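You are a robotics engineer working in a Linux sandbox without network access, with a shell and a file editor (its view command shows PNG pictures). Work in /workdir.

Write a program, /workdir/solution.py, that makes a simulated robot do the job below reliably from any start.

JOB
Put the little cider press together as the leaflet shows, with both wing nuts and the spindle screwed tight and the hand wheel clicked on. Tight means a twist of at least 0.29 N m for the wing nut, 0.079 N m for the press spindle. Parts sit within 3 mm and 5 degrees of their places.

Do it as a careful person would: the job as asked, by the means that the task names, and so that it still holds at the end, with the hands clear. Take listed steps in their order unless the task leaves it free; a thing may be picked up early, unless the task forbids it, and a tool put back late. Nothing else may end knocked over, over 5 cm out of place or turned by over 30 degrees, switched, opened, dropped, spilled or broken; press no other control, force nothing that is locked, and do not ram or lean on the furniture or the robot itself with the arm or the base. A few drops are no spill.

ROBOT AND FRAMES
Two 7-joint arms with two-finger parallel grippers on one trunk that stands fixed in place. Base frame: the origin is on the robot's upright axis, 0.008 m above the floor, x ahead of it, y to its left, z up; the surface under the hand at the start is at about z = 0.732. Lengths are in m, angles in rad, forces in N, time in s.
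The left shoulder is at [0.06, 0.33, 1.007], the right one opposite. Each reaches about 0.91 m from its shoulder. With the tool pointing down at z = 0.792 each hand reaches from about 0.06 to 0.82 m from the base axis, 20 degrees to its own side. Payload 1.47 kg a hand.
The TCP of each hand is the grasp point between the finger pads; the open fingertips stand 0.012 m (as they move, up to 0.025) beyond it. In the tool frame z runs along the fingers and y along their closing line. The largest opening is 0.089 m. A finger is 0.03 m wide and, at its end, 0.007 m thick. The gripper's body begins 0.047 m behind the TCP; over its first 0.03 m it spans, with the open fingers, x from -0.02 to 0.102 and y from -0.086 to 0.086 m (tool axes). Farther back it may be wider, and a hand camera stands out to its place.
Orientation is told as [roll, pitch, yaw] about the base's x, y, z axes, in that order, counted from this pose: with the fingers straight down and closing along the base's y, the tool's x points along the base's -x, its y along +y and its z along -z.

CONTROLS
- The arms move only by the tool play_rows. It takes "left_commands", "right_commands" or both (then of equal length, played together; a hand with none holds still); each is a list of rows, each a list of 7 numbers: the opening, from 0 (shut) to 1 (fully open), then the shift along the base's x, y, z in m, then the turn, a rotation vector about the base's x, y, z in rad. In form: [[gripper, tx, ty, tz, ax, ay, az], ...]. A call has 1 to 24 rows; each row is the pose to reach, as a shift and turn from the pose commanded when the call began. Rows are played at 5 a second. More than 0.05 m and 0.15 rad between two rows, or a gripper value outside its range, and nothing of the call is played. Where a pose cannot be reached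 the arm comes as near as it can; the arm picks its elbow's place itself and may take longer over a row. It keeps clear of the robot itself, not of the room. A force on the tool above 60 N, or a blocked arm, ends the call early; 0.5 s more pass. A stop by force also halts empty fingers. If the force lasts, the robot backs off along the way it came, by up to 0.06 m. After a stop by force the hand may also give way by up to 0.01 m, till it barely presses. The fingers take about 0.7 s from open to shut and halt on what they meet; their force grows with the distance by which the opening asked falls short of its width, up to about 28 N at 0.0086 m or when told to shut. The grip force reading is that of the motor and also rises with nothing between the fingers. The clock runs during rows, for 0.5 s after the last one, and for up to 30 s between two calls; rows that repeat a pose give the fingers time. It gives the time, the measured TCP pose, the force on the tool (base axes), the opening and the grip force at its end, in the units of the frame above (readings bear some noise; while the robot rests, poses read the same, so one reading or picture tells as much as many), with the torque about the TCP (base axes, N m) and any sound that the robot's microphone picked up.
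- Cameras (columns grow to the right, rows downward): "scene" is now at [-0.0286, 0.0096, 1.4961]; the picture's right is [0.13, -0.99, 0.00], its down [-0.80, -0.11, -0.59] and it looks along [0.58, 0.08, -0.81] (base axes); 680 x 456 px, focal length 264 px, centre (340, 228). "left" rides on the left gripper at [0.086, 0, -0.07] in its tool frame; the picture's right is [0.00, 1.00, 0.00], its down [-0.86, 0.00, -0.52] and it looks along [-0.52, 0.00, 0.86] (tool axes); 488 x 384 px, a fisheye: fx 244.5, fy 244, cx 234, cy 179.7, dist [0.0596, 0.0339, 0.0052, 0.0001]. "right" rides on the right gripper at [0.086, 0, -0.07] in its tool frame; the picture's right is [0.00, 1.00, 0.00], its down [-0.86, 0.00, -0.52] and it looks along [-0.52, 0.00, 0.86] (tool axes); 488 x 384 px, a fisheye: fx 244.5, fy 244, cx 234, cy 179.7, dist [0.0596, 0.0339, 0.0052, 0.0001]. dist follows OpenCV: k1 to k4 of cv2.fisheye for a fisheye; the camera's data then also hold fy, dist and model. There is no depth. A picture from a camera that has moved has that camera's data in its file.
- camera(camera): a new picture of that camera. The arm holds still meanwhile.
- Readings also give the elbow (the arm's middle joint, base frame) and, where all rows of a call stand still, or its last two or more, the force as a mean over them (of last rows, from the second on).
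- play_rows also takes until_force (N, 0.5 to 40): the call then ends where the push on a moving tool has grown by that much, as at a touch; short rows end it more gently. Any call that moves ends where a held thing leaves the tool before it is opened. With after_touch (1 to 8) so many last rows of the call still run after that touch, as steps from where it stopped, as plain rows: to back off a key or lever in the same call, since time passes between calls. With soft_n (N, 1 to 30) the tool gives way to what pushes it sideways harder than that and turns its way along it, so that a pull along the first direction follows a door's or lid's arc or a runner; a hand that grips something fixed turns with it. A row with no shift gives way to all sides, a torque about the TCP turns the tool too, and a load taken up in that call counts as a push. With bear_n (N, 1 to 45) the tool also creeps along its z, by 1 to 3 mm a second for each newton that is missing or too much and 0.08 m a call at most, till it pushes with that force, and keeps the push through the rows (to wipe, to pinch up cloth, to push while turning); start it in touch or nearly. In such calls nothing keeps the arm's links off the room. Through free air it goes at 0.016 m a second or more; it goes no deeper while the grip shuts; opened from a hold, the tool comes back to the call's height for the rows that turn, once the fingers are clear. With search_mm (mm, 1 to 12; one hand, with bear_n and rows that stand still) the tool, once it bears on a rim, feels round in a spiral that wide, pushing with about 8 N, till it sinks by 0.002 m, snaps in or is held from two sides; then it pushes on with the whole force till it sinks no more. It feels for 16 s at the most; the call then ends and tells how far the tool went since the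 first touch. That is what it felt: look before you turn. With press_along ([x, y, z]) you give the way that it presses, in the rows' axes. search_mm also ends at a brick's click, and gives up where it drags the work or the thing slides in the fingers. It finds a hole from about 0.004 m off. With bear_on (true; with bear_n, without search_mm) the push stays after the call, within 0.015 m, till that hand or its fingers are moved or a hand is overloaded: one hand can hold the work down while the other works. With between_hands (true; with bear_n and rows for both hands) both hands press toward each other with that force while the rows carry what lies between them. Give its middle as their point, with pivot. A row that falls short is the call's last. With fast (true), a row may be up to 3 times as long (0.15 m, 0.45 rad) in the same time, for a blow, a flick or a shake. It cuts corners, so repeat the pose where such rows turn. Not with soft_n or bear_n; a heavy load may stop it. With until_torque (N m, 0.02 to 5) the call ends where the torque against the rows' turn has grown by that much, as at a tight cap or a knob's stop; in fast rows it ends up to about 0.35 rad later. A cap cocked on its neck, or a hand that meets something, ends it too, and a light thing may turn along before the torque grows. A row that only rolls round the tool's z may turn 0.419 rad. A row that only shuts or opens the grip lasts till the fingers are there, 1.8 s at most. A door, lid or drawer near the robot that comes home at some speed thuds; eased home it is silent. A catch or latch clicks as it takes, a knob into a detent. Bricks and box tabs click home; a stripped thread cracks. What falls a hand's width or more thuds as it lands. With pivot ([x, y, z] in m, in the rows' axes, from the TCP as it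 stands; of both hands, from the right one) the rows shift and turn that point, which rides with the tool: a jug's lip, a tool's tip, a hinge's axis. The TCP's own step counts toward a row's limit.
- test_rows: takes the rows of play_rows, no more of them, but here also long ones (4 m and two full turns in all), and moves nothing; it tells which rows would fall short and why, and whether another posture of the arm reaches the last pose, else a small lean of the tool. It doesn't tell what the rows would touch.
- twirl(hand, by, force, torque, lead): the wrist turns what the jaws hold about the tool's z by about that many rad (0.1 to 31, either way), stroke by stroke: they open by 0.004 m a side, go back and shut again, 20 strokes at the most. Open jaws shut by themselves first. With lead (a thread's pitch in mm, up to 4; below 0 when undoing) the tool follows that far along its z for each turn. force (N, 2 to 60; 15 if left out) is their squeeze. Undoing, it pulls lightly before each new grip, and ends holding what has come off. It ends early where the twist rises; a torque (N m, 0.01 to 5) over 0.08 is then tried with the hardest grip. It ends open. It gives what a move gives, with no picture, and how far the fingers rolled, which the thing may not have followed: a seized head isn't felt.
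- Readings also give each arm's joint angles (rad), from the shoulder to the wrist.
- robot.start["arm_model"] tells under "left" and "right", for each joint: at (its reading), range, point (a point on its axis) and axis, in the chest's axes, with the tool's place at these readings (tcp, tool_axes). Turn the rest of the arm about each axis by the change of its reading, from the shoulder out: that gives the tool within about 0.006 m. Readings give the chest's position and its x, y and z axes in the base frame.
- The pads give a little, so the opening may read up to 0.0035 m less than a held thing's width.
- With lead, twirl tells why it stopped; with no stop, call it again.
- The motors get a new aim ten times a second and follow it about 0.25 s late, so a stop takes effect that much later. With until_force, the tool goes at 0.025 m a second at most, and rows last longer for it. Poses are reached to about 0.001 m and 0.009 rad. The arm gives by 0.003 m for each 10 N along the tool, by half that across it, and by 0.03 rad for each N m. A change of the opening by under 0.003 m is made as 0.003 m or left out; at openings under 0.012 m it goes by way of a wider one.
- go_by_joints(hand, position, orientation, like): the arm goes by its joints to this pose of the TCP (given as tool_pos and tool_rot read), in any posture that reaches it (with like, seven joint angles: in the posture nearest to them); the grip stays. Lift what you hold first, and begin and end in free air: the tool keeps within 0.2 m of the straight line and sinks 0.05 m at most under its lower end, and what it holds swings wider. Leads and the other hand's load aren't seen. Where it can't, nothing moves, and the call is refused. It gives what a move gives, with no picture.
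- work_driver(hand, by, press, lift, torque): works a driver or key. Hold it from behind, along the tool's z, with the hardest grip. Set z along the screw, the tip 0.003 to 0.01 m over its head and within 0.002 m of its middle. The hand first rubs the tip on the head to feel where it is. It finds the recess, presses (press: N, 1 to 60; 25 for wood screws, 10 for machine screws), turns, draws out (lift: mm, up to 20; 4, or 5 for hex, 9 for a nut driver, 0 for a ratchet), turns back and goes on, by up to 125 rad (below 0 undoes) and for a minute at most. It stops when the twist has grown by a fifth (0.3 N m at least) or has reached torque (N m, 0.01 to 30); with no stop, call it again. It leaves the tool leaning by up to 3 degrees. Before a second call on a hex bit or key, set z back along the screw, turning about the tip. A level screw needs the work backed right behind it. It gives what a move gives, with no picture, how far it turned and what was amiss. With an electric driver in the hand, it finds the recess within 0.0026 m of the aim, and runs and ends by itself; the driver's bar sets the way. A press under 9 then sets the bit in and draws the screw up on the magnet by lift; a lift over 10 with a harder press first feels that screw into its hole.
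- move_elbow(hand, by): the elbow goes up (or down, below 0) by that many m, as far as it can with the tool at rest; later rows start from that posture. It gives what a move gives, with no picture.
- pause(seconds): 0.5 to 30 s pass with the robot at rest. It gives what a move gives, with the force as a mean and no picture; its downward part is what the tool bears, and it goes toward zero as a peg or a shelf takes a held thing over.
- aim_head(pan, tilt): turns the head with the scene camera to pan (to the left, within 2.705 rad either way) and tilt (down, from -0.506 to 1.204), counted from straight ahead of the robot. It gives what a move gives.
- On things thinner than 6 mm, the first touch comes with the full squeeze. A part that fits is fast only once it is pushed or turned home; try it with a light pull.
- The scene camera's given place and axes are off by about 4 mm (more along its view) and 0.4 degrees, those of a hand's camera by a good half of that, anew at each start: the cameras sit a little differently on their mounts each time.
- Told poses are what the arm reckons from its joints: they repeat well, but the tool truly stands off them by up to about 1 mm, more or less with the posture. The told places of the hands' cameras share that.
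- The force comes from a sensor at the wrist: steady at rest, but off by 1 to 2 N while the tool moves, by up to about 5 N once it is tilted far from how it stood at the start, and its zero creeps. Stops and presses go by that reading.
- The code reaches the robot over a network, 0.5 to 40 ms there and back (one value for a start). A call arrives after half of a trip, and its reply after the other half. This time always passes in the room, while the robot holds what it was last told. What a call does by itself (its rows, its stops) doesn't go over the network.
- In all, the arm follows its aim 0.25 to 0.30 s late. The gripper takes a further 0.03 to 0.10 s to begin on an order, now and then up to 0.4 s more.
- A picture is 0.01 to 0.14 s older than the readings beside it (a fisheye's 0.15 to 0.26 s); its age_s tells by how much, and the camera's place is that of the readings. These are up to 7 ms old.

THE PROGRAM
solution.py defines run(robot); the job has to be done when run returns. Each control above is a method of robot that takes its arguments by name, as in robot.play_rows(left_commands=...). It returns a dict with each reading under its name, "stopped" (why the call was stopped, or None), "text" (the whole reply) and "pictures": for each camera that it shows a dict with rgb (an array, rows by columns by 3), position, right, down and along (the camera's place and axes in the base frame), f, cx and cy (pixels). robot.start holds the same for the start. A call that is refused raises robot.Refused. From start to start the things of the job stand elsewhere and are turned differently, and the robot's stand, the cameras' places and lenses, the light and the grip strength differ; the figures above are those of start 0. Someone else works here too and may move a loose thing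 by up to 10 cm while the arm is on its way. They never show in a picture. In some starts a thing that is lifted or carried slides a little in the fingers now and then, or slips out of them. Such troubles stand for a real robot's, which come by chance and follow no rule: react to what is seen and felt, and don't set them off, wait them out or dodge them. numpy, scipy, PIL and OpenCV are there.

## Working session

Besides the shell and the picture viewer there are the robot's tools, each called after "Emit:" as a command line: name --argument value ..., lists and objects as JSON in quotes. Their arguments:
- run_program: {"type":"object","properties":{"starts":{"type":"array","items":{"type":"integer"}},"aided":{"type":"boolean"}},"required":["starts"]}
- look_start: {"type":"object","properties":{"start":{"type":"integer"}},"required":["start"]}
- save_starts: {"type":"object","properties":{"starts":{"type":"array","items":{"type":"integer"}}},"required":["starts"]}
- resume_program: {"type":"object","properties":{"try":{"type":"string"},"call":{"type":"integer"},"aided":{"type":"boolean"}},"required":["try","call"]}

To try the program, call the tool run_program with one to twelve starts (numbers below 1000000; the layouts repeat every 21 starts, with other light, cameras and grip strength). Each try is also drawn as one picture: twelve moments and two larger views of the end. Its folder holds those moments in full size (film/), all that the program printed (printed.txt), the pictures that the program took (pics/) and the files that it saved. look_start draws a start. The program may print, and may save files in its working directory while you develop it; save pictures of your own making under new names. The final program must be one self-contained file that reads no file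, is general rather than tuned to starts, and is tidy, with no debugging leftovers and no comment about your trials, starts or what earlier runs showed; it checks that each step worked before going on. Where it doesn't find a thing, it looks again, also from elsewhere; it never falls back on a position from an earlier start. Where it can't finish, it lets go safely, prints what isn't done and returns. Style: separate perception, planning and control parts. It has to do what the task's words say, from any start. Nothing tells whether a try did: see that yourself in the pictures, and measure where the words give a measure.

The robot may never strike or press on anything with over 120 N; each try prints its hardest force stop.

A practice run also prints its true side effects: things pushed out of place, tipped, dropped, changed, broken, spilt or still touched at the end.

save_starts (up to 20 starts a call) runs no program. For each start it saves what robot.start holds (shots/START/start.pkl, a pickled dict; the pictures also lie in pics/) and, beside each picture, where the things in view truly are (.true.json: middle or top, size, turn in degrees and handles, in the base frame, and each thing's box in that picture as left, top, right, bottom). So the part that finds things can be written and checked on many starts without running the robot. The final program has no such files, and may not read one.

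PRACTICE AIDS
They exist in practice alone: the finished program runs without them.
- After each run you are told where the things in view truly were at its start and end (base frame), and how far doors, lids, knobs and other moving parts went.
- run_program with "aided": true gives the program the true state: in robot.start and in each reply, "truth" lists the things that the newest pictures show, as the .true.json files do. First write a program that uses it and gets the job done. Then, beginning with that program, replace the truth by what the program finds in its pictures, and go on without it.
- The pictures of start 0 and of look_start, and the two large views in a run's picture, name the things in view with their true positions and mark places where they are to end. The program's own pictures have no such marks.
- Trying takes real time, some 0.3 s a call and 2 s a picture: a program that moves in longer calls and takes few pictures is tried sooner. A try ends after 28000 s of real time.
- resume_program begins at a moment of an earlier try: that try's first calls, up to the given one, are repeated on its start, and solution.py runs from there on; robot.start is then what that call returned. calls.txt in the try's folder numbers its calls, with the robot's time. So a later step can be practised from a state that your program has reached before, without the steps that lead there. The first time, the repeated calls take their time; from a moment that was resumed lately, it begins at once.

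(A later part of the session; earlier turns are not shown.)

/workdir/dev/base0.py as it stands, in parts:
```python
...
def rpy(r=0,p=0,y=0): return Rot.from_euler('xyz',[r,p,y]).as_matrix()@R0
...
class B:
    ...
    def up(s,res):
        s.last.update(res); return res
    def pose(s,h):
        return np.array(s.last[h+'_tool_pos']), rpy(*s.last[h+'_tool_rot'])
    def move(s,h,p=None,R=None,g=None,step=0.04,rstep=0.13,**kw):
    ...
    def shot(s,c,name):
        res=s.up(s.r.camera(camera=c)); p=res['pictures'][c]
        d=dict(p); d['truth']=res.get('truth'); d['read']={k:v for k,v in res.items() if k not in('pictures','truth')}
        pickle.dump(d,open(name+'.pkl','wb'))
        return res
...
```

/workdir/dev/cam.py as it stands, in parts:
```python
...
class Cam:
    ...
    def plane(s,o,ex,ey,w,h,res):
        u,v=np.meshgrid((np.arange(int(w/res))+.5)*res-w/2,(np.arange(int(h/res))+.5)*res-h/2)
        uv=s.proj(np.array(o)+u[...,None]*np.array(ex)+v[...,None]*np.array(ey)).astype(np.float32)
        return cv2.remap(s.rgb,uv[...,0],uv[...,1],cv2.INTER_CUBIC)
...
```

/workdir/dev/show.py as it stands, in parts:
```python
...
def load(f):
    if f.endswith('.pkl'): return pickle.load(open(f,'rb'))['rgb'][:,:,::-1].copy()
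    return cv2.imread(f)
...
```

View /workdir/tmp/a.png

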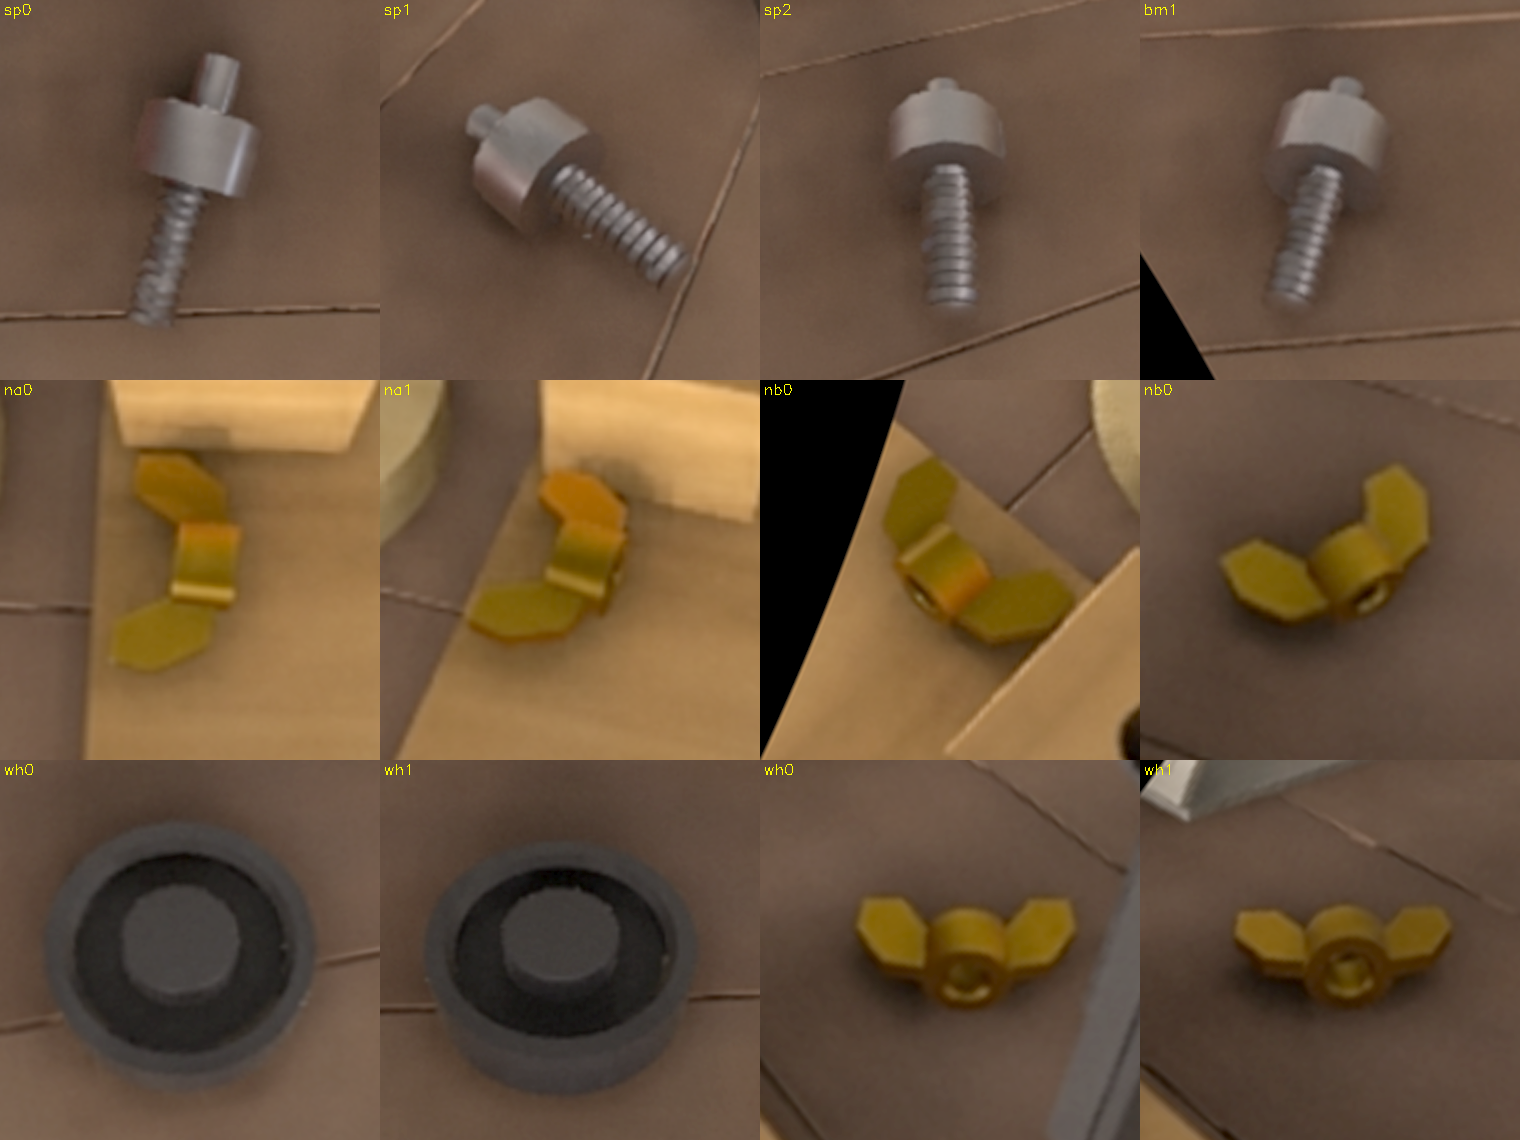

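View /workdir/tmp/b.png

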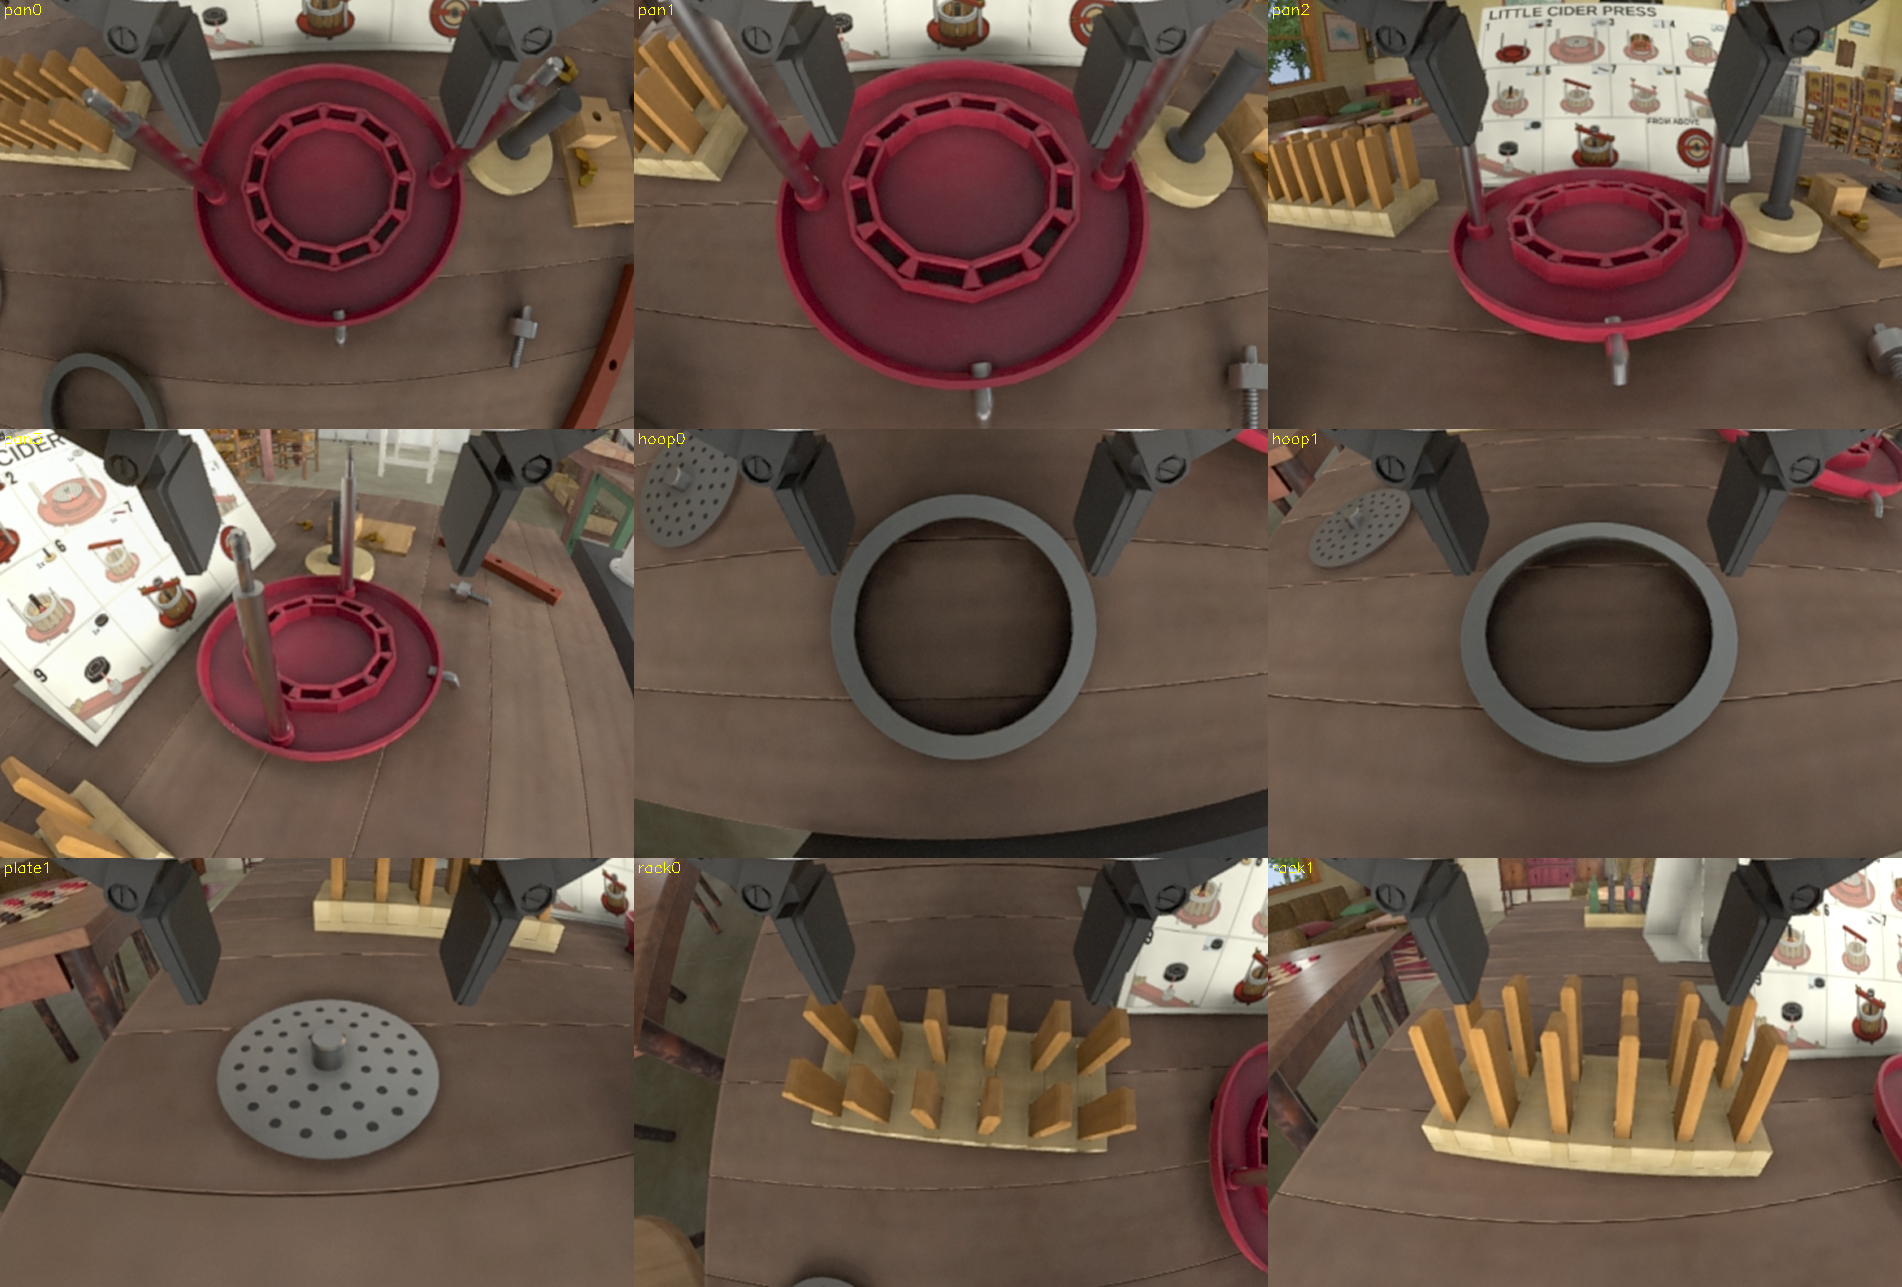

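```bash
cd /workdir; cat > dev/rect.py <<'EOF'
import sys; sys.path.insert(0,'/workdir/dev')
from cam import *
def grid(c,o,ex,ey,w,h,res,tick=0.01,gam=.7,name=''):
    im=c.plane(o,ex,ey,w,h,res)[:,:,::-1]; im=(255*(im/255.)**gam).astype(np.uint8).copy()
    H,W=im.shape[:2]
    for k in range(-40,41):
        x=int(round((k*tick+w/2)/res-.5)); y=int(round((k*tick+h/2)/res-.5))
        if 0<=x<W:
            cv2.line(im,(x,0),(x,8),(0,255,255),1); cv2.line(im,(x,H-9),(x,H),(0,255,255),1); cv2.putText(im,str(int(round(k*tick*1000))),(x-8,20),0,.35,(0,255,255),1)
        if 0<=y<H:
            cv2.line(im,(0,y),(8,y),(0,255,255),1); cv2.line(im,(W-9,y),(W,y),(0,255,255),1); cv2.putText(im,str(int(round(-k*tick*1000))),(10,y+4),0,.35,(0,255,255),1)
        for j in range(-40,41):
            y2=int(round((j*tick+h/2)/res-.5))
            if 0<=x<W and 0<=y2<H: im[y2,x]=(0,255,0)
    cv2.putText(im,name,(40,40),0,.5,(255,255,0),1)
    return im
def tile(ims,cols,out):
    H=max(i.shape[0] for i in ims); W=max(i.shape[1] for i in ims)
    ims=[cv2.copyMakeBorder(i,0,H-i.shape[0],0,W-i.shape[1],0) for i in ims]
    while len(ims)%cols: ims.append(ims[0]*0)
    cv2.imwrite(out,np.vstack([np.hstack(ims[i:i+cols]) for i in range(0,len(ims),cols)]))
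EOF
python3 -c "
import sys; sys.path.insert(0,'dev')
from rect import *
r='runs/004_start0/'
a=np.radians(-85); ex=np.array([np.cos(a),np.sin(a),0]); ey=np.array([np.sin(a),-np.cos(a),0])
o=np.array([.57,.1,0])-ey*0.0115
print(o)
tile([grid(Cam(r+'pan1.pkl'),o+[0,0,.772],ex,ey,.26,.26,.0003),grid(Cam(r+'pan2.pkl'),o+[0,0,.842],ex,[0,0,-1],.26,.26,.0003)],2,'tmp/a.png')
"
```

```text
[0.58145624 0.10100229 0.        ]
```

View /workdir/tmp/a.png

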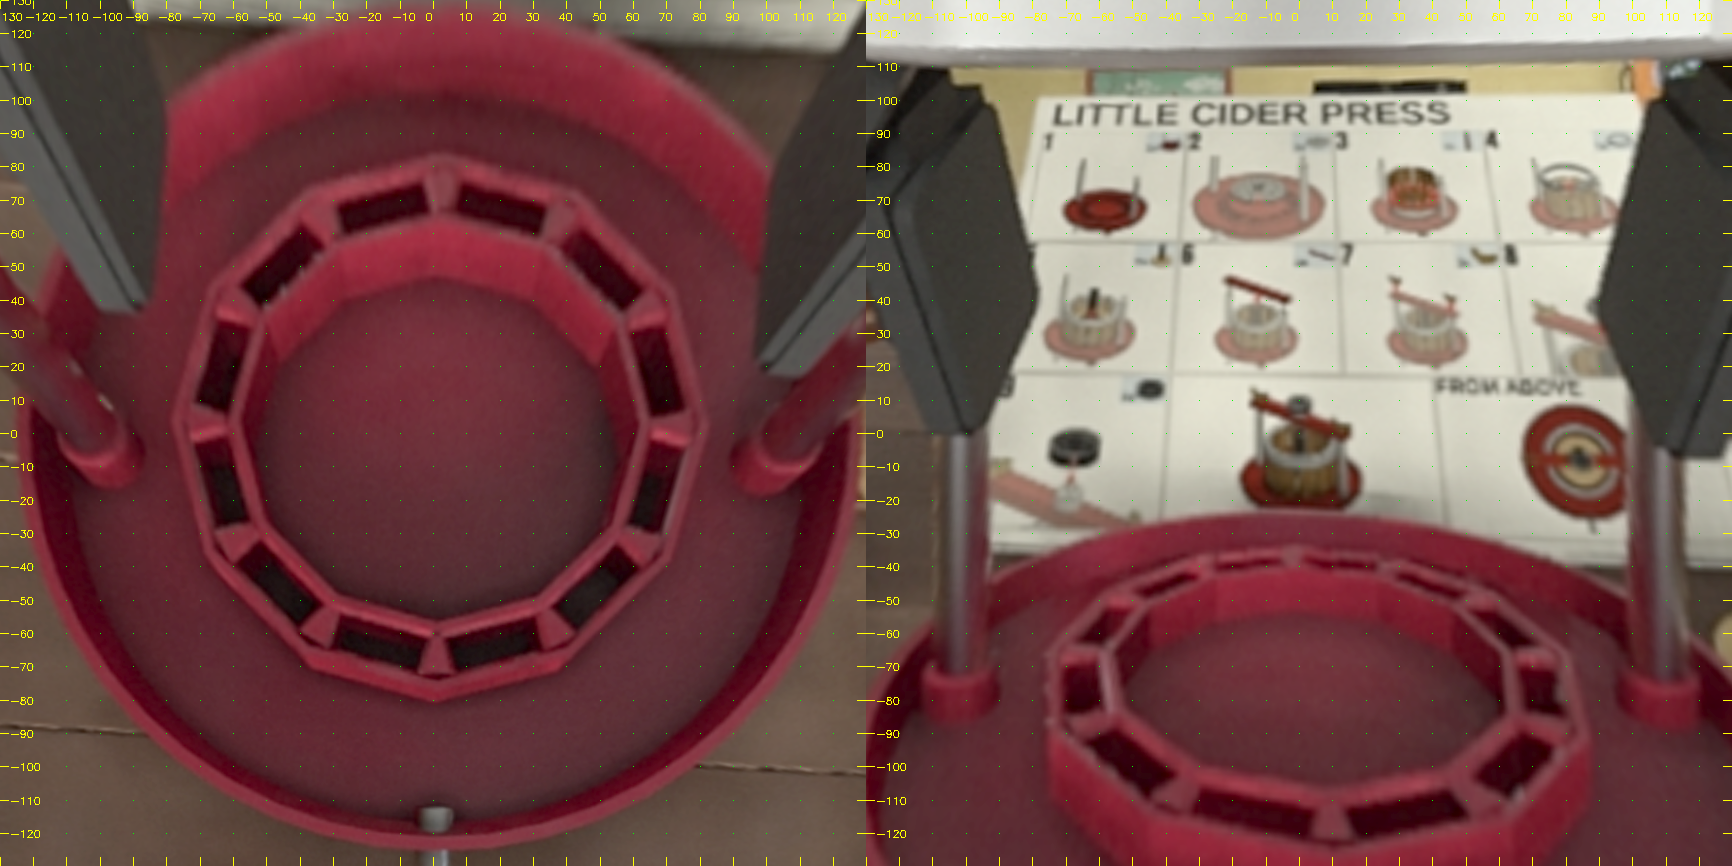

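```bash
cd /workdir; cat > dev/kin.py <<'EOF'
import numpy as np, pickle
from scipy.spatial.transform import Rotation as Rot
def rodr(w):
    t=np.linalg.norm(w)
    if t<1e-12: return np.eye(3)
    x,y,z=np.asarray(w)/t; K=np.array([[0,-z,y],[z,0,-x],[-y,x,0]])
    return np.eye(3)+np.sin(t)*K+(1-np.cos(t))*K@K
class Kin:
    def __init__(s,start,h):
        m=start['arm_model'][h]; c=np.array(start['chest position']); A=np.array(start['chest axes']).T
        s.at=np.array(m['at']); s.lim=np.array(m['range']); s.pt=np.array(m['point'])@A.T+c; s.ax=np.array(m['axis'])@A.T
        s.ax/=np.linalg.norm(s.ax,axis=1,keepdims=True)
        s.tcp=A@np.array(m['tcp'])+c; s.R=A@np.array(m['tool_axes']).T
    def fk(s,q):
        R=np.eye(3); t=np.zeros(3); P=[];A=[]
        for i in range(7):
            P.append(R@s.pt[i]+t); A.append(R@s.ax[i])
            Q=rodr(s.ax[i]*(q[i]-s.at[i])); t=t+R@(s.pt[i]-Q@s.pt[i]); R=R@Q
        return R@s.tcp+t,R@s.R,np.array(P),np.array(A)
EOF
python3 -c "
import sys,glob,os; sys.path.insert(0,'dev')
from kin import *
from base0 import rpy
np.set_printoptions(precision=3,suppress=True,linewidth=150)
st=pickle.load(open('shots/0/start.pkl','rb'))
for f in sorted(glob.glob('runs/004_start0/*.pkl'),key=os.path.getmtime):
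    d=pickle.load(open(f,'rb')); r=d['read']
    h='left' if np.linalg.norm(d['position']-np.array(r['left_tool_pos']))<.15 else 'right'
    k=Kin(st,h); q=np.array(r[h+'_joint angles']); p,R,P,A=k.fk(q)
    Rt=rpy(*r[h+'_tool_rot'])
    w=P[5]-P[0]; w/=np.linalg.norm(w); side=np.cross([0,0,1],w); side/=np.linalg.norm(side); e=P[3]-P[0]
    sw=np.arctan2(e@side,e@np.cross(w,side))
    print(os.path.basename(f)[:6],h[0],q,'sw %.2f'%sw,(p-r[h+'_tool_pos'])*1000,'cam',(Rt.T@(d['position']-np.array(r[h+'_tool_pos'])))*1000, Rt.T@d['along'], d['age_s'])
print(r.keys())
"; ls -la --time-style=full-iso runs/004_start0 | awk '{print $7,$9}' | sort | sed -n '1,3p;$p'
```

```text
 
00:00:00.000000000 calls.txt
00:00:00.000000000 film.png
03:27:03.057085272 .Traceback (most recent call last):
  File "<string>", line 9, in <module>
    h='left' if np.linalg.norm(d['position']-np.array(r['left_tool_pos']))<.15 else 'right'
                                                      ~^^^^^^^^^^^^^^^^^
KeyError: 'left_tool_pos'
```

```bash
cd /workdir; sed -i "s/d\['read'\]={k:v for k,v in res.items() if k not in('pictures','truth')}/d['read']={k:v for k,v in s.last.items() if k not in('pictures','truth')}/" dev/base0.py
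cat >> dev/base0.py <<'EOF'
    def path(s,h,p,yaw,pitch=0,roll=0,g=None,**kw):
        "interpolates the angles as given, from the remembered ones"
        if not hasattr(s,'ang'): s.ang={'left':np.zeros(3),'right':np.zeros(3)}
        if g is not None: s.grip[h]=g
        p0,Ra=s.pose(h); a0=s.ang[h]; a1=np.array([roll,pitch,yaw],float); p=np.array(p,float)
        n=max(1,int(np.ceil(max(np.linalg.norm(p-p0)/.04,np.linalg.norm(a1-a0)/.13))))
        for k in range(0,n,20):
            pa,Ra=s.pose(h); rows=[]
            for i in range(k+1,min(n,k+20)+1):
                t=i/n; rows.append([s.grip[h],*(p0+(p-p0)*t-pa),*Rot.from_matrix(rpy(*(a0+(a1-a0)*t))@Ra.T).as_rotvec()])
            res=s.up(s.r.play_rows(**{h+'_commands':[[float(x) for x in r] for r in rows]},**kw)); s.note(res)
        s.ang[h]=a1
        return res
    def note(s,r):
        for l in r['text'].split('\n'):
            k=l.split(':')[0]
            if k not in r and 'joints allow' not in l: print('   !',l)
    def say(s,h,tag=''):
        r=s.last; print(tag,'t',r['time'],'p',r[h+'_tool_pos'],'r',r[h+'_tool_rot'],'F',r[h+'_wrist_force'],'T',r[h+'_torque'],'w',r[h+'_grip_width'],'gf',r[h+'_grip_force'])
    def hold(s,h,g=None,n=4):
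        if g is not None: s.grip[h]=g
        res=s.up(s.r.play_rows(**{h+'_commands':[[float(s.grip[h]),0,0,0,0,0,0]]*n})); s.note(res); return res
EOF
cat dev/base0.py > solution.py; cat >> solution.py <<'EOF'
def run(robot):
    b=B(robot); L,Rr='left','right'
    b.path(Rr,[0.42,-0.2,1.1],-1.5)
    b.path(Rr,[0.42,-0.08,1.03],-4.712,-1.03)
    b.path(L,[0.42,0.3,1.05],0)
    b.path(L,[0.42,0.13,1.05],0); b.hold(L); b.shot(Rr,'g_side_open'); b.say(L); b.say(Rr)
    b.hold(L,0.11,5); b.shot(Rr,'g_side_10'); b.shot(L,'self_10'); b.say(L)
    b.path(L,[0.42,0.13,1.05],-1.571); b.hold(L); b.shot(Rr,'g_front_10'); b.say(L)
    b.hold(L,0.55,5); b.shot(Rr,'g_front_49'); b.shot(L,'self_49'); b.say(L)
    b.hold(L,1,5); b.shot(Rr,'g_front_open'); b.shot(L,'self_open')
    b.path(Rr,[0.42,-0.3,1.05],-3.14,0)
    b.hold(L,0,6); b.say(L,'shut'); b.shot(L,'self_0')
    def touch(tag,p,dz,f=3):
        b.path(L,[p[0],p[1],b.pose(L)[0][2]],b.ang[L][2]); b.move(L,p); b.hold(L,n=2); b.say(L,' pre')
        r=b.move(L,np.array(p)-[0,0,dz],step=.002,until_force=f); b.hold(L,n=3); b.say(L,tag); b.move(L,np.array(p)+[0,0,0.02])
    b.path(L,[0.42,0.2,1.05],-3.0)
    touch('table',[0.42,0.2,0.775],0.03)
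    b.path(L,[0.42,0.2,1.0],-3.0)
    touch('floor',[0.5815,0.101,0.80],0.04)
    touch('ring',[0.5815-0.066*0.996,0.101-0.0057,0.815],0.04)
    b.move(L,[0.5815,0.101,0.81]); b.move(L,[0.5815,0.101,0.788])
    for i in range(14):
        b.move(L,b.pose(L)[0]+[-0.005,0,0] if i else [0.55,0.101,0.788],step=.002); b.hold(L,n=2); b.say(L,'push')
        if abs(b.last['left_wrist_force'][0])>25: break
    b.move(L,b.pose(L)[0]+[0.015,0,0]); b.path(L,[0.5,0.2,1.05],-3.0)
EOF
```

```text
(no output)
```

Emit:
run_program --starts '[0]'

```text
start 0: the program ran to its end; ended at 98 s after 74 calls; force stops 0; side effects: none; picture: runs/005_start0/film.png
truly, at the start (base frame, m): press pan middle [0.57, 0.1, 0.838], turned -85.0 degrees; oak stave middle [0.651, 0.557, 0.792], turned -95.0 degrees; oak stave middle [0.707, 0.552, 0.792], turned -95.0 degrees; oak stave middle [0.647, 0.515, 0.792], turned -95.0 degrees; oak stave middle [0.703, 0.51, 0.792], turned -95.0 degrees; oak stave middle [0.644, 0.473, 0.792], turned -95.0 degrees; oak stave middle [0.699, 0.468, 0.792], turned -95.0 degrees; oak stave middle [0.64, 0.432, 0.792], turned -95.0 degrees; oak stave middle [0.696, 0.426, 0.792], turned -95.0 degrees; oak stave middle [0.636, 0.39, 0.792], turned -95.0 degrees; oak stave middle [0.692, 0.385, 0.792], turned -95.0 degrees; oak stave middle [0.632, 0.348, 0.792], turned -95.0 degrees; oak stave middle [0.688, 0.343, 0.792], turned -95.0 degrees; drain plate middle [0.441, 0.566, 0.742], turned 25.0 degrees; basket hoop middle [0.328, 0.343, 0.742], turned 34.0 degrees; press ram middle [0.634, -0.101, 0.791], turned -87.0 degrees
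truly, at the end (base frame, m): press pan middle [0.523, 0.103, 0.838], turned -86.0 degrees; oak stave middle [0.651, 0.557, 0.792], turned -95.0 degrees; oak stave middle [0.707, 0.552, 0.792], turned -95.0 degrees; oak stave middle [0.647, 0.515, 0.792], turned -95.0 degrees; oak stave middle [0.703, 0.51, 0.792], turned -95.0 degrees; oak stave middle [0.644, 0.473, 0.792], turned -95.0 degrees; oak stave middle [0.699, 0.468, 0.792], turned -95.0 degrees; oak stave middle [0.64, 0.432, 0.792], turned -95.0 degrees; oak stave middle [0.696, 0.426, 0.792], turned -95.0 degrees; oak stave middle [0.636, 0.39, 0.792], turned -95.0 degrees; oak stave middle [0.692, 0.385, 0.792], turned -95.0 degrees; oak stave middle [0.632, 0.348, 0.792], turned -95.0 degrees; oak stave middle [0.688, 0.343, 0.792], turned -95.0 degrees; drain plate middle [0.441, 0.566, 0.742], turned 25.0 degrees; basket hoop middle [0.328, 0.343, 0.742], turned 34.0 degrees; press ram middle [0.634, -0.101, 0.791], turned -87.0 degrees
.9 p [0.5823, 0.1014, 0.8001] r [-0.005, -0.002, -2.995] F [-0.3, -0.2, -0.3] T [0.02, -0.04, 0.01] w 0.0 gf 22.9
stopped stopped in row 10 (left hand): the force on the tool changed by as much as was asked; the commanded pose now lies on the row's line, as far along as the tool got
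floor t 53.6 p [0.5816, 0.101, 0.7857] r [-0.005, -0.002, -2.995] F [-0.4, -0.7, -0.4] T [0.1, -0.06, 0.0] w 0.0 gf 22.9
 pre t 57.2 p [0.5163, 0.0948, 0.8153] r [0.002, -0.002, -3.0] F [-0.3, 0.0, -0.3] T [-0.01, -0.05, 0.01] w 0.0 gf 22.9
stopped stopped in row 9 (left hand): the force on the tool changed by as much as was asked; the commanded pose now lies on the row's line, as far along as the tool got
ring t 60.7 p [0.5164, 0.0954, 0.802] r [0.0, -0.002, -3.0] F [-0.1, -0.3, -0.3] T [0.05, -0.01, 0.0] w 0.0 gf 22.5
push t 67.9 p [0.5504, 0.1017, 0.7881] r [0.0, -0.002, -3.0] F [-0.1, -0.1, -0.4] T [0.01, 0.0, 0.0] w 0.0 gf 23.3
push t 70.0 p [0.5455, 0.1014, 0.788] r [0.0, -0.002, -3.0] F [-0.5, 0.1, -0.3] T [-0.02, -0.06, 0.01] w 0.0 gf 22.3
push t 72.0 p [0.5414, 0.1017, 0.7884] r [0.002, 0.0, -3.0] F [2.0, 0.2, -1.1] T [0.01, -0.08, -0.02] w 0.0 gf 23.6
push t 74.1 p [0.5411, 0.1018, 0.7886] r [0.005, 0.012, -2.999] F [10.5, -1.2, -4.1] T [-0.05, -0.32, -0.03] w 0.0 gf 22.7
push t 76.2 p [0.5372, 0.1021, 0.7891] r [0.007, 0.016, -2.999] F [12.4, -1.9, -3.3] T [0.09, -0.3, -0.03] w 0.0 gf 22.8
push t 78.2 p [0.5322, 0.1022, 0.7905] r [0.007, 0.016, -2.999] F [12.6, -1.3, -2.0] T [-0.04, -0.39, -0.03] w 0.0 gf 22.9
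push t 80.3 p [0.5281, 0.102, 0.7908] r [0.007, 0.016, -2.999] F [12.8, -1.1, -0.3] T [-0.03, -0.35, -0.04] w 0.0 gf 23.0
push t 82.4 p [0.523, 0.1018, 0.7908] r [0.007, 0.017, -2.999] F [12.9, -1.4, -1.2] T [0.04, -0.36, -0.04] w 0.0 gf 22.8
push t 84.5 p [0.5183, 0.1021, 0.7908] r [0.007, 0.017, -2.997] F [13.3, -1.3, -0.9] T [0.02, -0.36, -0.04] w 0.0 gf 22.4
push t 86.5 p [0.5129, 0.1026, 0.791] r [0.007, 0.016, -2.997] F [12.1, -0.6, -0.5] T [-0.09, -0.39, -0.04] w 0.0 gf 22.6
push t 88.6 p [0.5086, 0.102, 0.7911] r [0.007, 0.02, -2.997] F [14.3, -1.0, -0.7] T [-0.05, -0.43, -0.05] w 0.0 gf 23.2
push t 90.7 p [0.5038, 0.1019, 0.7914] r [0.009, 0.017, -2.997] F [13.5, -0.5, -0.7] T [-0.05, -0.37, -0.04] w 0.0 gf 23.2
push t 92.7 p [0.4974, 0.1017, 0.7915] r [0.007, 0.015, -2.999] F [12.0, -0.6, -0.2] T [0.07, -0.29, -0.04] w 0.0 gf 22.8
push t 94.8 p [0.4928, 0.1015, 0.7916] r [0.007, 0.014, -2.996] F [12.0, -0.7, 0.4] T [-0.01, -0.31, -0.04] w 0.0 gf 22.5
```

```bash
cd /workdir; grep -v "^push\|^stopped" runs/005_start0/printed.txt | cut -c1-220; tail -5 runs/005_start0/calls.txt
cat dev/base0.py > solution.py; cat >> solution.py <<'EOF'
def run(robot):
    b=B(robot); L='left'; b.grip[L]=0
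    b.move(L,b.pose(L)[0]+[-0.07,0,0],step=.01); b.say(L)
    b.move(L,b.pose(L)[0]+[0.015,0,0]); b.move(L,b.pose(L)[0]+[0,0,0.25])
EOF
python3 -c "
import sys; sys.path.insert(0,'dev')
from rect import *
r='runs/005_start0/'
ims=[]
for n in ['g_side_open','g_side_10','g_front_10','g_front_open']:
    c=Cam(r+n+'.pkl'); o=np.array(c.d['read']['left_tool_pos'])
    ims.append(grid(c,o+[0,0,.08],[1,0,0],[0,0,-1],.24,.24,.0005,name=n,tick=.02,gam=.6))
tile(ims,4,'tmp/a.png')
"
```

```text
 t 14.9 p [0.4201, 0.131, 1.0498] r [0.0, -0.001, 0.0] F [0.0, -0.4, -0.3] T [0.05, 0.0, 0.0] w 0.0888 gf 0.0
 t 14.9 p [0.4203, -0.0802, 1.0293] r [-0.007, -1.031, 1.578] F [0.9, 1.0, -1.7] T [0.11, -0.03, 0.12] w 0.0888 gf 0.0
 t 17.0 p [0.4196, 0.1308, 1.0494] r [-0.002, -0.001, 0.0] F [-0.1, -0.3, -0.1] T [0.03, -0.01, 0.0] w 0.0096 gf 0.2
 t 21.5 p [0.4205, 0.1299, 1.0506] r [0.002, 0.002, -1.571] F [-0.2, 0.1, -0.1] T [-0.03, -0.03, 0.01] w 0.0096 gf 0.1
 t 23.5 p [0.4205, 0.1299, 1.0506] r [0.002, 0.002, -1.571] F [-0.1, 0.2, -0.2] T [-0.04, -0.01, 0.0] w 0.0483 gf 0.1
shut t 31.3 p [0.4202, 0.1299, 1.0507] r [0.002, 0.002, -1.571] F [0.0, 0.1, -0.6] T [-0.02, 0.0, 0.0] w 0.0 gf 22.9
 pre t 37.7 p [0.4203, 0.2004, 0.7748] r [-0.005, 0.0, -3.004] F [-0.1, -0.1, -0.7] T [0.01, -0.03, 0.0] w 0.0 gf 23.1
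table t 41.7 p [0.4197, 0.1996, 0.7563] r [-0.005, 0.0, -3.004] F [-0.3, -0.5, -0.1] T [0.06, -0.04, 0.0] w 0.0 gf 22.8
 pre t 49.9 p [0.5823, 0.1014, 0.8001] r [-0.005, -0.002, -2.995] F [-0.3, -0.2, -0.3] T [0.02, -0.04, 0.01] w 0.0 gf 22.9
floor t 53.6 p [0.5816, 0.101, 0.7857] r [-0.005, -0.002, -2.995] F [-0.4, -0.7, -0.4] T [0.1, -0.06, 0.0] w 0.0 gf 22.9
 pre t 57.2 p [0.5163, 0.0948, 0.8153] r [0.002, -0.002, -3.0] F [-0.3, 0.0, -0.3] T [-0.01, -0.05, 0.01] w 0.0 gf 22.9
ring t 60.7 p [0.5164, 0.0954, 0.802] r [0.0, -0.002, -3.0] F [-0.1, -0.3, -0.3] T [0.05, -0.01, 0.0] w 0.0 gf 22.5
70 92.7 s play_rows
71 93.9 s play_rows
72 94.8 s play_rows
73 95.7 s play_rows
74 97.6 s play_rows
```

Emit:
resume_program --try "runs/005_start0" --call 72 --aided true

```text
start 0: the program ran to its end; ended at 100 s after 3 calls; force stops 0; side effects: none; picture: runs/006_start0/film.png
truly, at the start (base frame, m): press pan middle [0.57, 0.1, 0.838], turned -85.0 degrees; oak stave middle [0.651, 0.557, 0.792], turned -95.0 degrees; oak stave middle [0.707, 0.552, 0.792], turned -95.0 degrees; oak stave middle [0.647, 0.515, 0.792], turned -95.0 degrees; oak stave middle [0.703, 0.51, 0.792], turned -95.0 degrees; oak stave middle [0.644, 0.473, 0.792], turned -95.0 degrees; oak stave middle [0.699, 0.468, 0.792], turned -95.0 degrees; oak stave middle [0.64, 0.432, 0.792], turned -95.0 degrees; oak stave middle [0.696, 0.426, 0.792], turned -95.0 degrees; oak stave middle [0.636, 0.39, 0.792], turned -95.0 degrees; oak stave middle [0.692, 0.385, 0.792], turned -95.0 degrees; oak stave middle [0.632, 0.348, 0.792], turned -95.0 degrees; oak stave middle [0.688, 0.343, 0.792], turned -95.0 degrees; drain plate middle [0.441, 0.566, 0.742], turned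 25.0 degrees; basket hoop middle [0.328, 0.343, 0.742], turned 34.0 degrees; press ram middle [0.634, -0.101, 0.791], turned -87.0 degrees
truly, at the end (base frame, m): press pan middle [0.454, 0.105, 0.838], turned -88.0 degrees; oak stave middle [0.651, 0.557, 0.792], turned -95.0 degrees; oak stave middle [0.707, 0.552, 0.792], turned -95.0 degrees; oak stave middle [0.647, 0.515, 0.792], turned -95.0 degrees; oak stave middle [0.703, 0.51, 0.792], turned -95.0 degrees; oak stave middle [0.644, 0.473, 0.792], turned -95.0 degrees; oak stave middle [0.699, 0.468, 0.792], turned -95.0 degrees; oak stave middle [0.64, 0.432, 0.792], turned -95.0 degrees; oak stave middle [0.696, 0.426, 0.792], turned -95.0 degrees; oak stave middle [0.636, 0.39, 0.792], turned -95.0 degrees; oak stave middle [0.692, 0.385, 0.792], turned -95.0 degrees; oak stave middle [0.632, 0.348, 0.792], turned -95.0 degrees; oak stave middle [0.688, 0.343, 0.792], turned -95.0 degrees; drain plate middle [0.441, 0.566, 0.742], turned 25.0 degrees; basket hoop middle [0.328, 0.343, 0.742], turned 34.0 degrees; press ram middle [0.634, -0.101, 0.791], turned -87.0 degrees
 t 96.9 p [0.4238, 0.103, 0.7907] r [0.009, 0.023, -2.993] F [12.1, 0.8, 0.1] T [0.04, -0.26, 0.02] w 0.0 gf 22.4
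```

View /workdir/tmp/a.png

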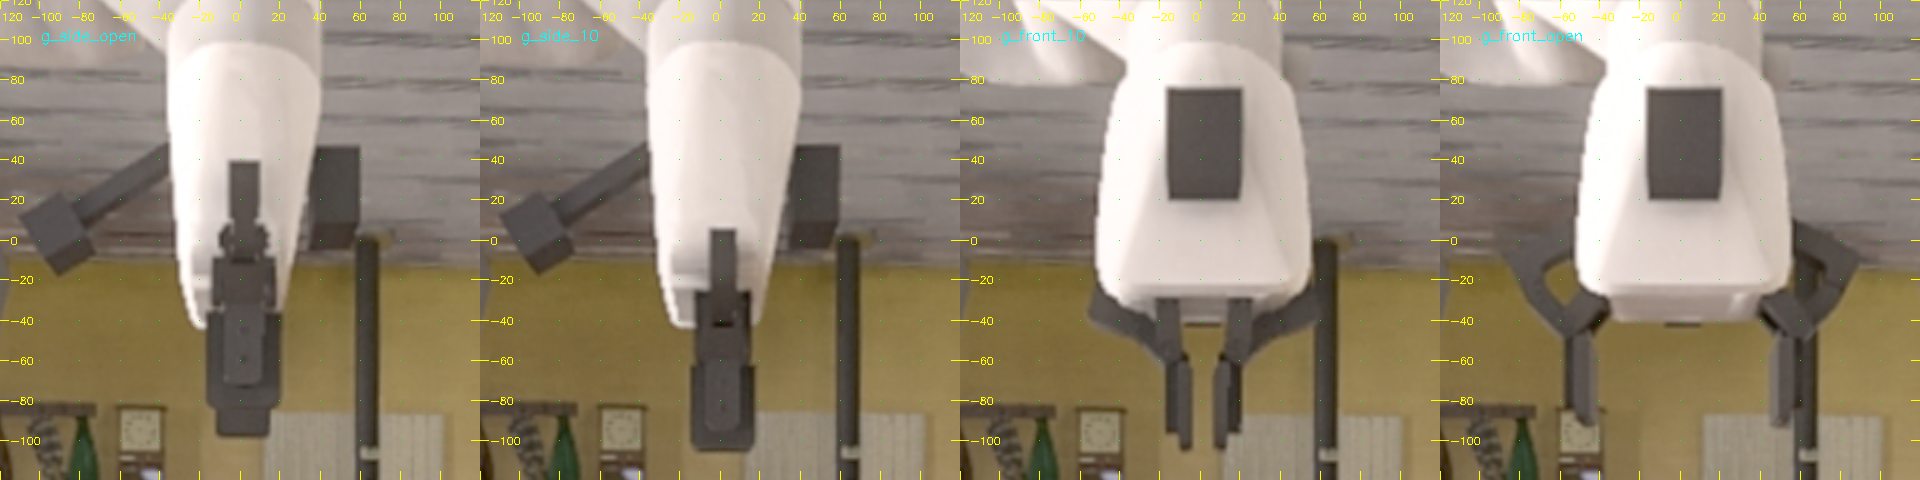

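```bash
cd /workdir; cat dev/base0.py > solution.py; cat >> solution.py <<'EOF'
def run(robot):
    b=B(robot); L,Rr='left','right'; pi=np.pi
    b.path(Rr,[0.33,-0.5,1.08],-1.5); b.path(Rr,[0.3,-0.55,1.05],-pi)
    b.path(L,[0.33,0.62,1.08],-1.5);  b.path(L,[0.3,0.62,1.05],-pi+.5)
    b.hold(L,n=1); b.shot('scene','scene')
    for i,(p,yaw,pitch) in enumerate([([0.45,-0.36,1.02],-pi,.54),([0.68,-0.33,1.02],-pi,.54),([0.64,-0.1,1.02],-pi+.3,.54),([0.42,-0.08,1.02],-pi+.3,.54),([0.5,0.03,1.02],-pi+.6,.3),([0.5,0.0,1.02],-1.0,.1)]):
        b.path(Rr,p,yaw,pitch); b.hold(Rr,n=1); b.shot(Rr,'r%d'%i)
    b.path(Rr,[0.3,-0.4,1.05],-pi)
    for i,(p,yaw,pitch) in enumerate([([0.45,0.5,1.02],-pi,.54),([0.66,0.36,1.02],-pi,.54),([0.45,0.25,1.02],-pi,.54),([0.55,0.1,1.02],-pi-.5,.4),([0.5,0.1,1.02],-5.6,0.0),([0.5,0.15,1.02],-1.6,0.0)]):
        b.path(L,p,yaw,pitch); b.hold(L,n=1); b.shot(L,'l%d'%i)
EOF
```

```text
(no output)
```

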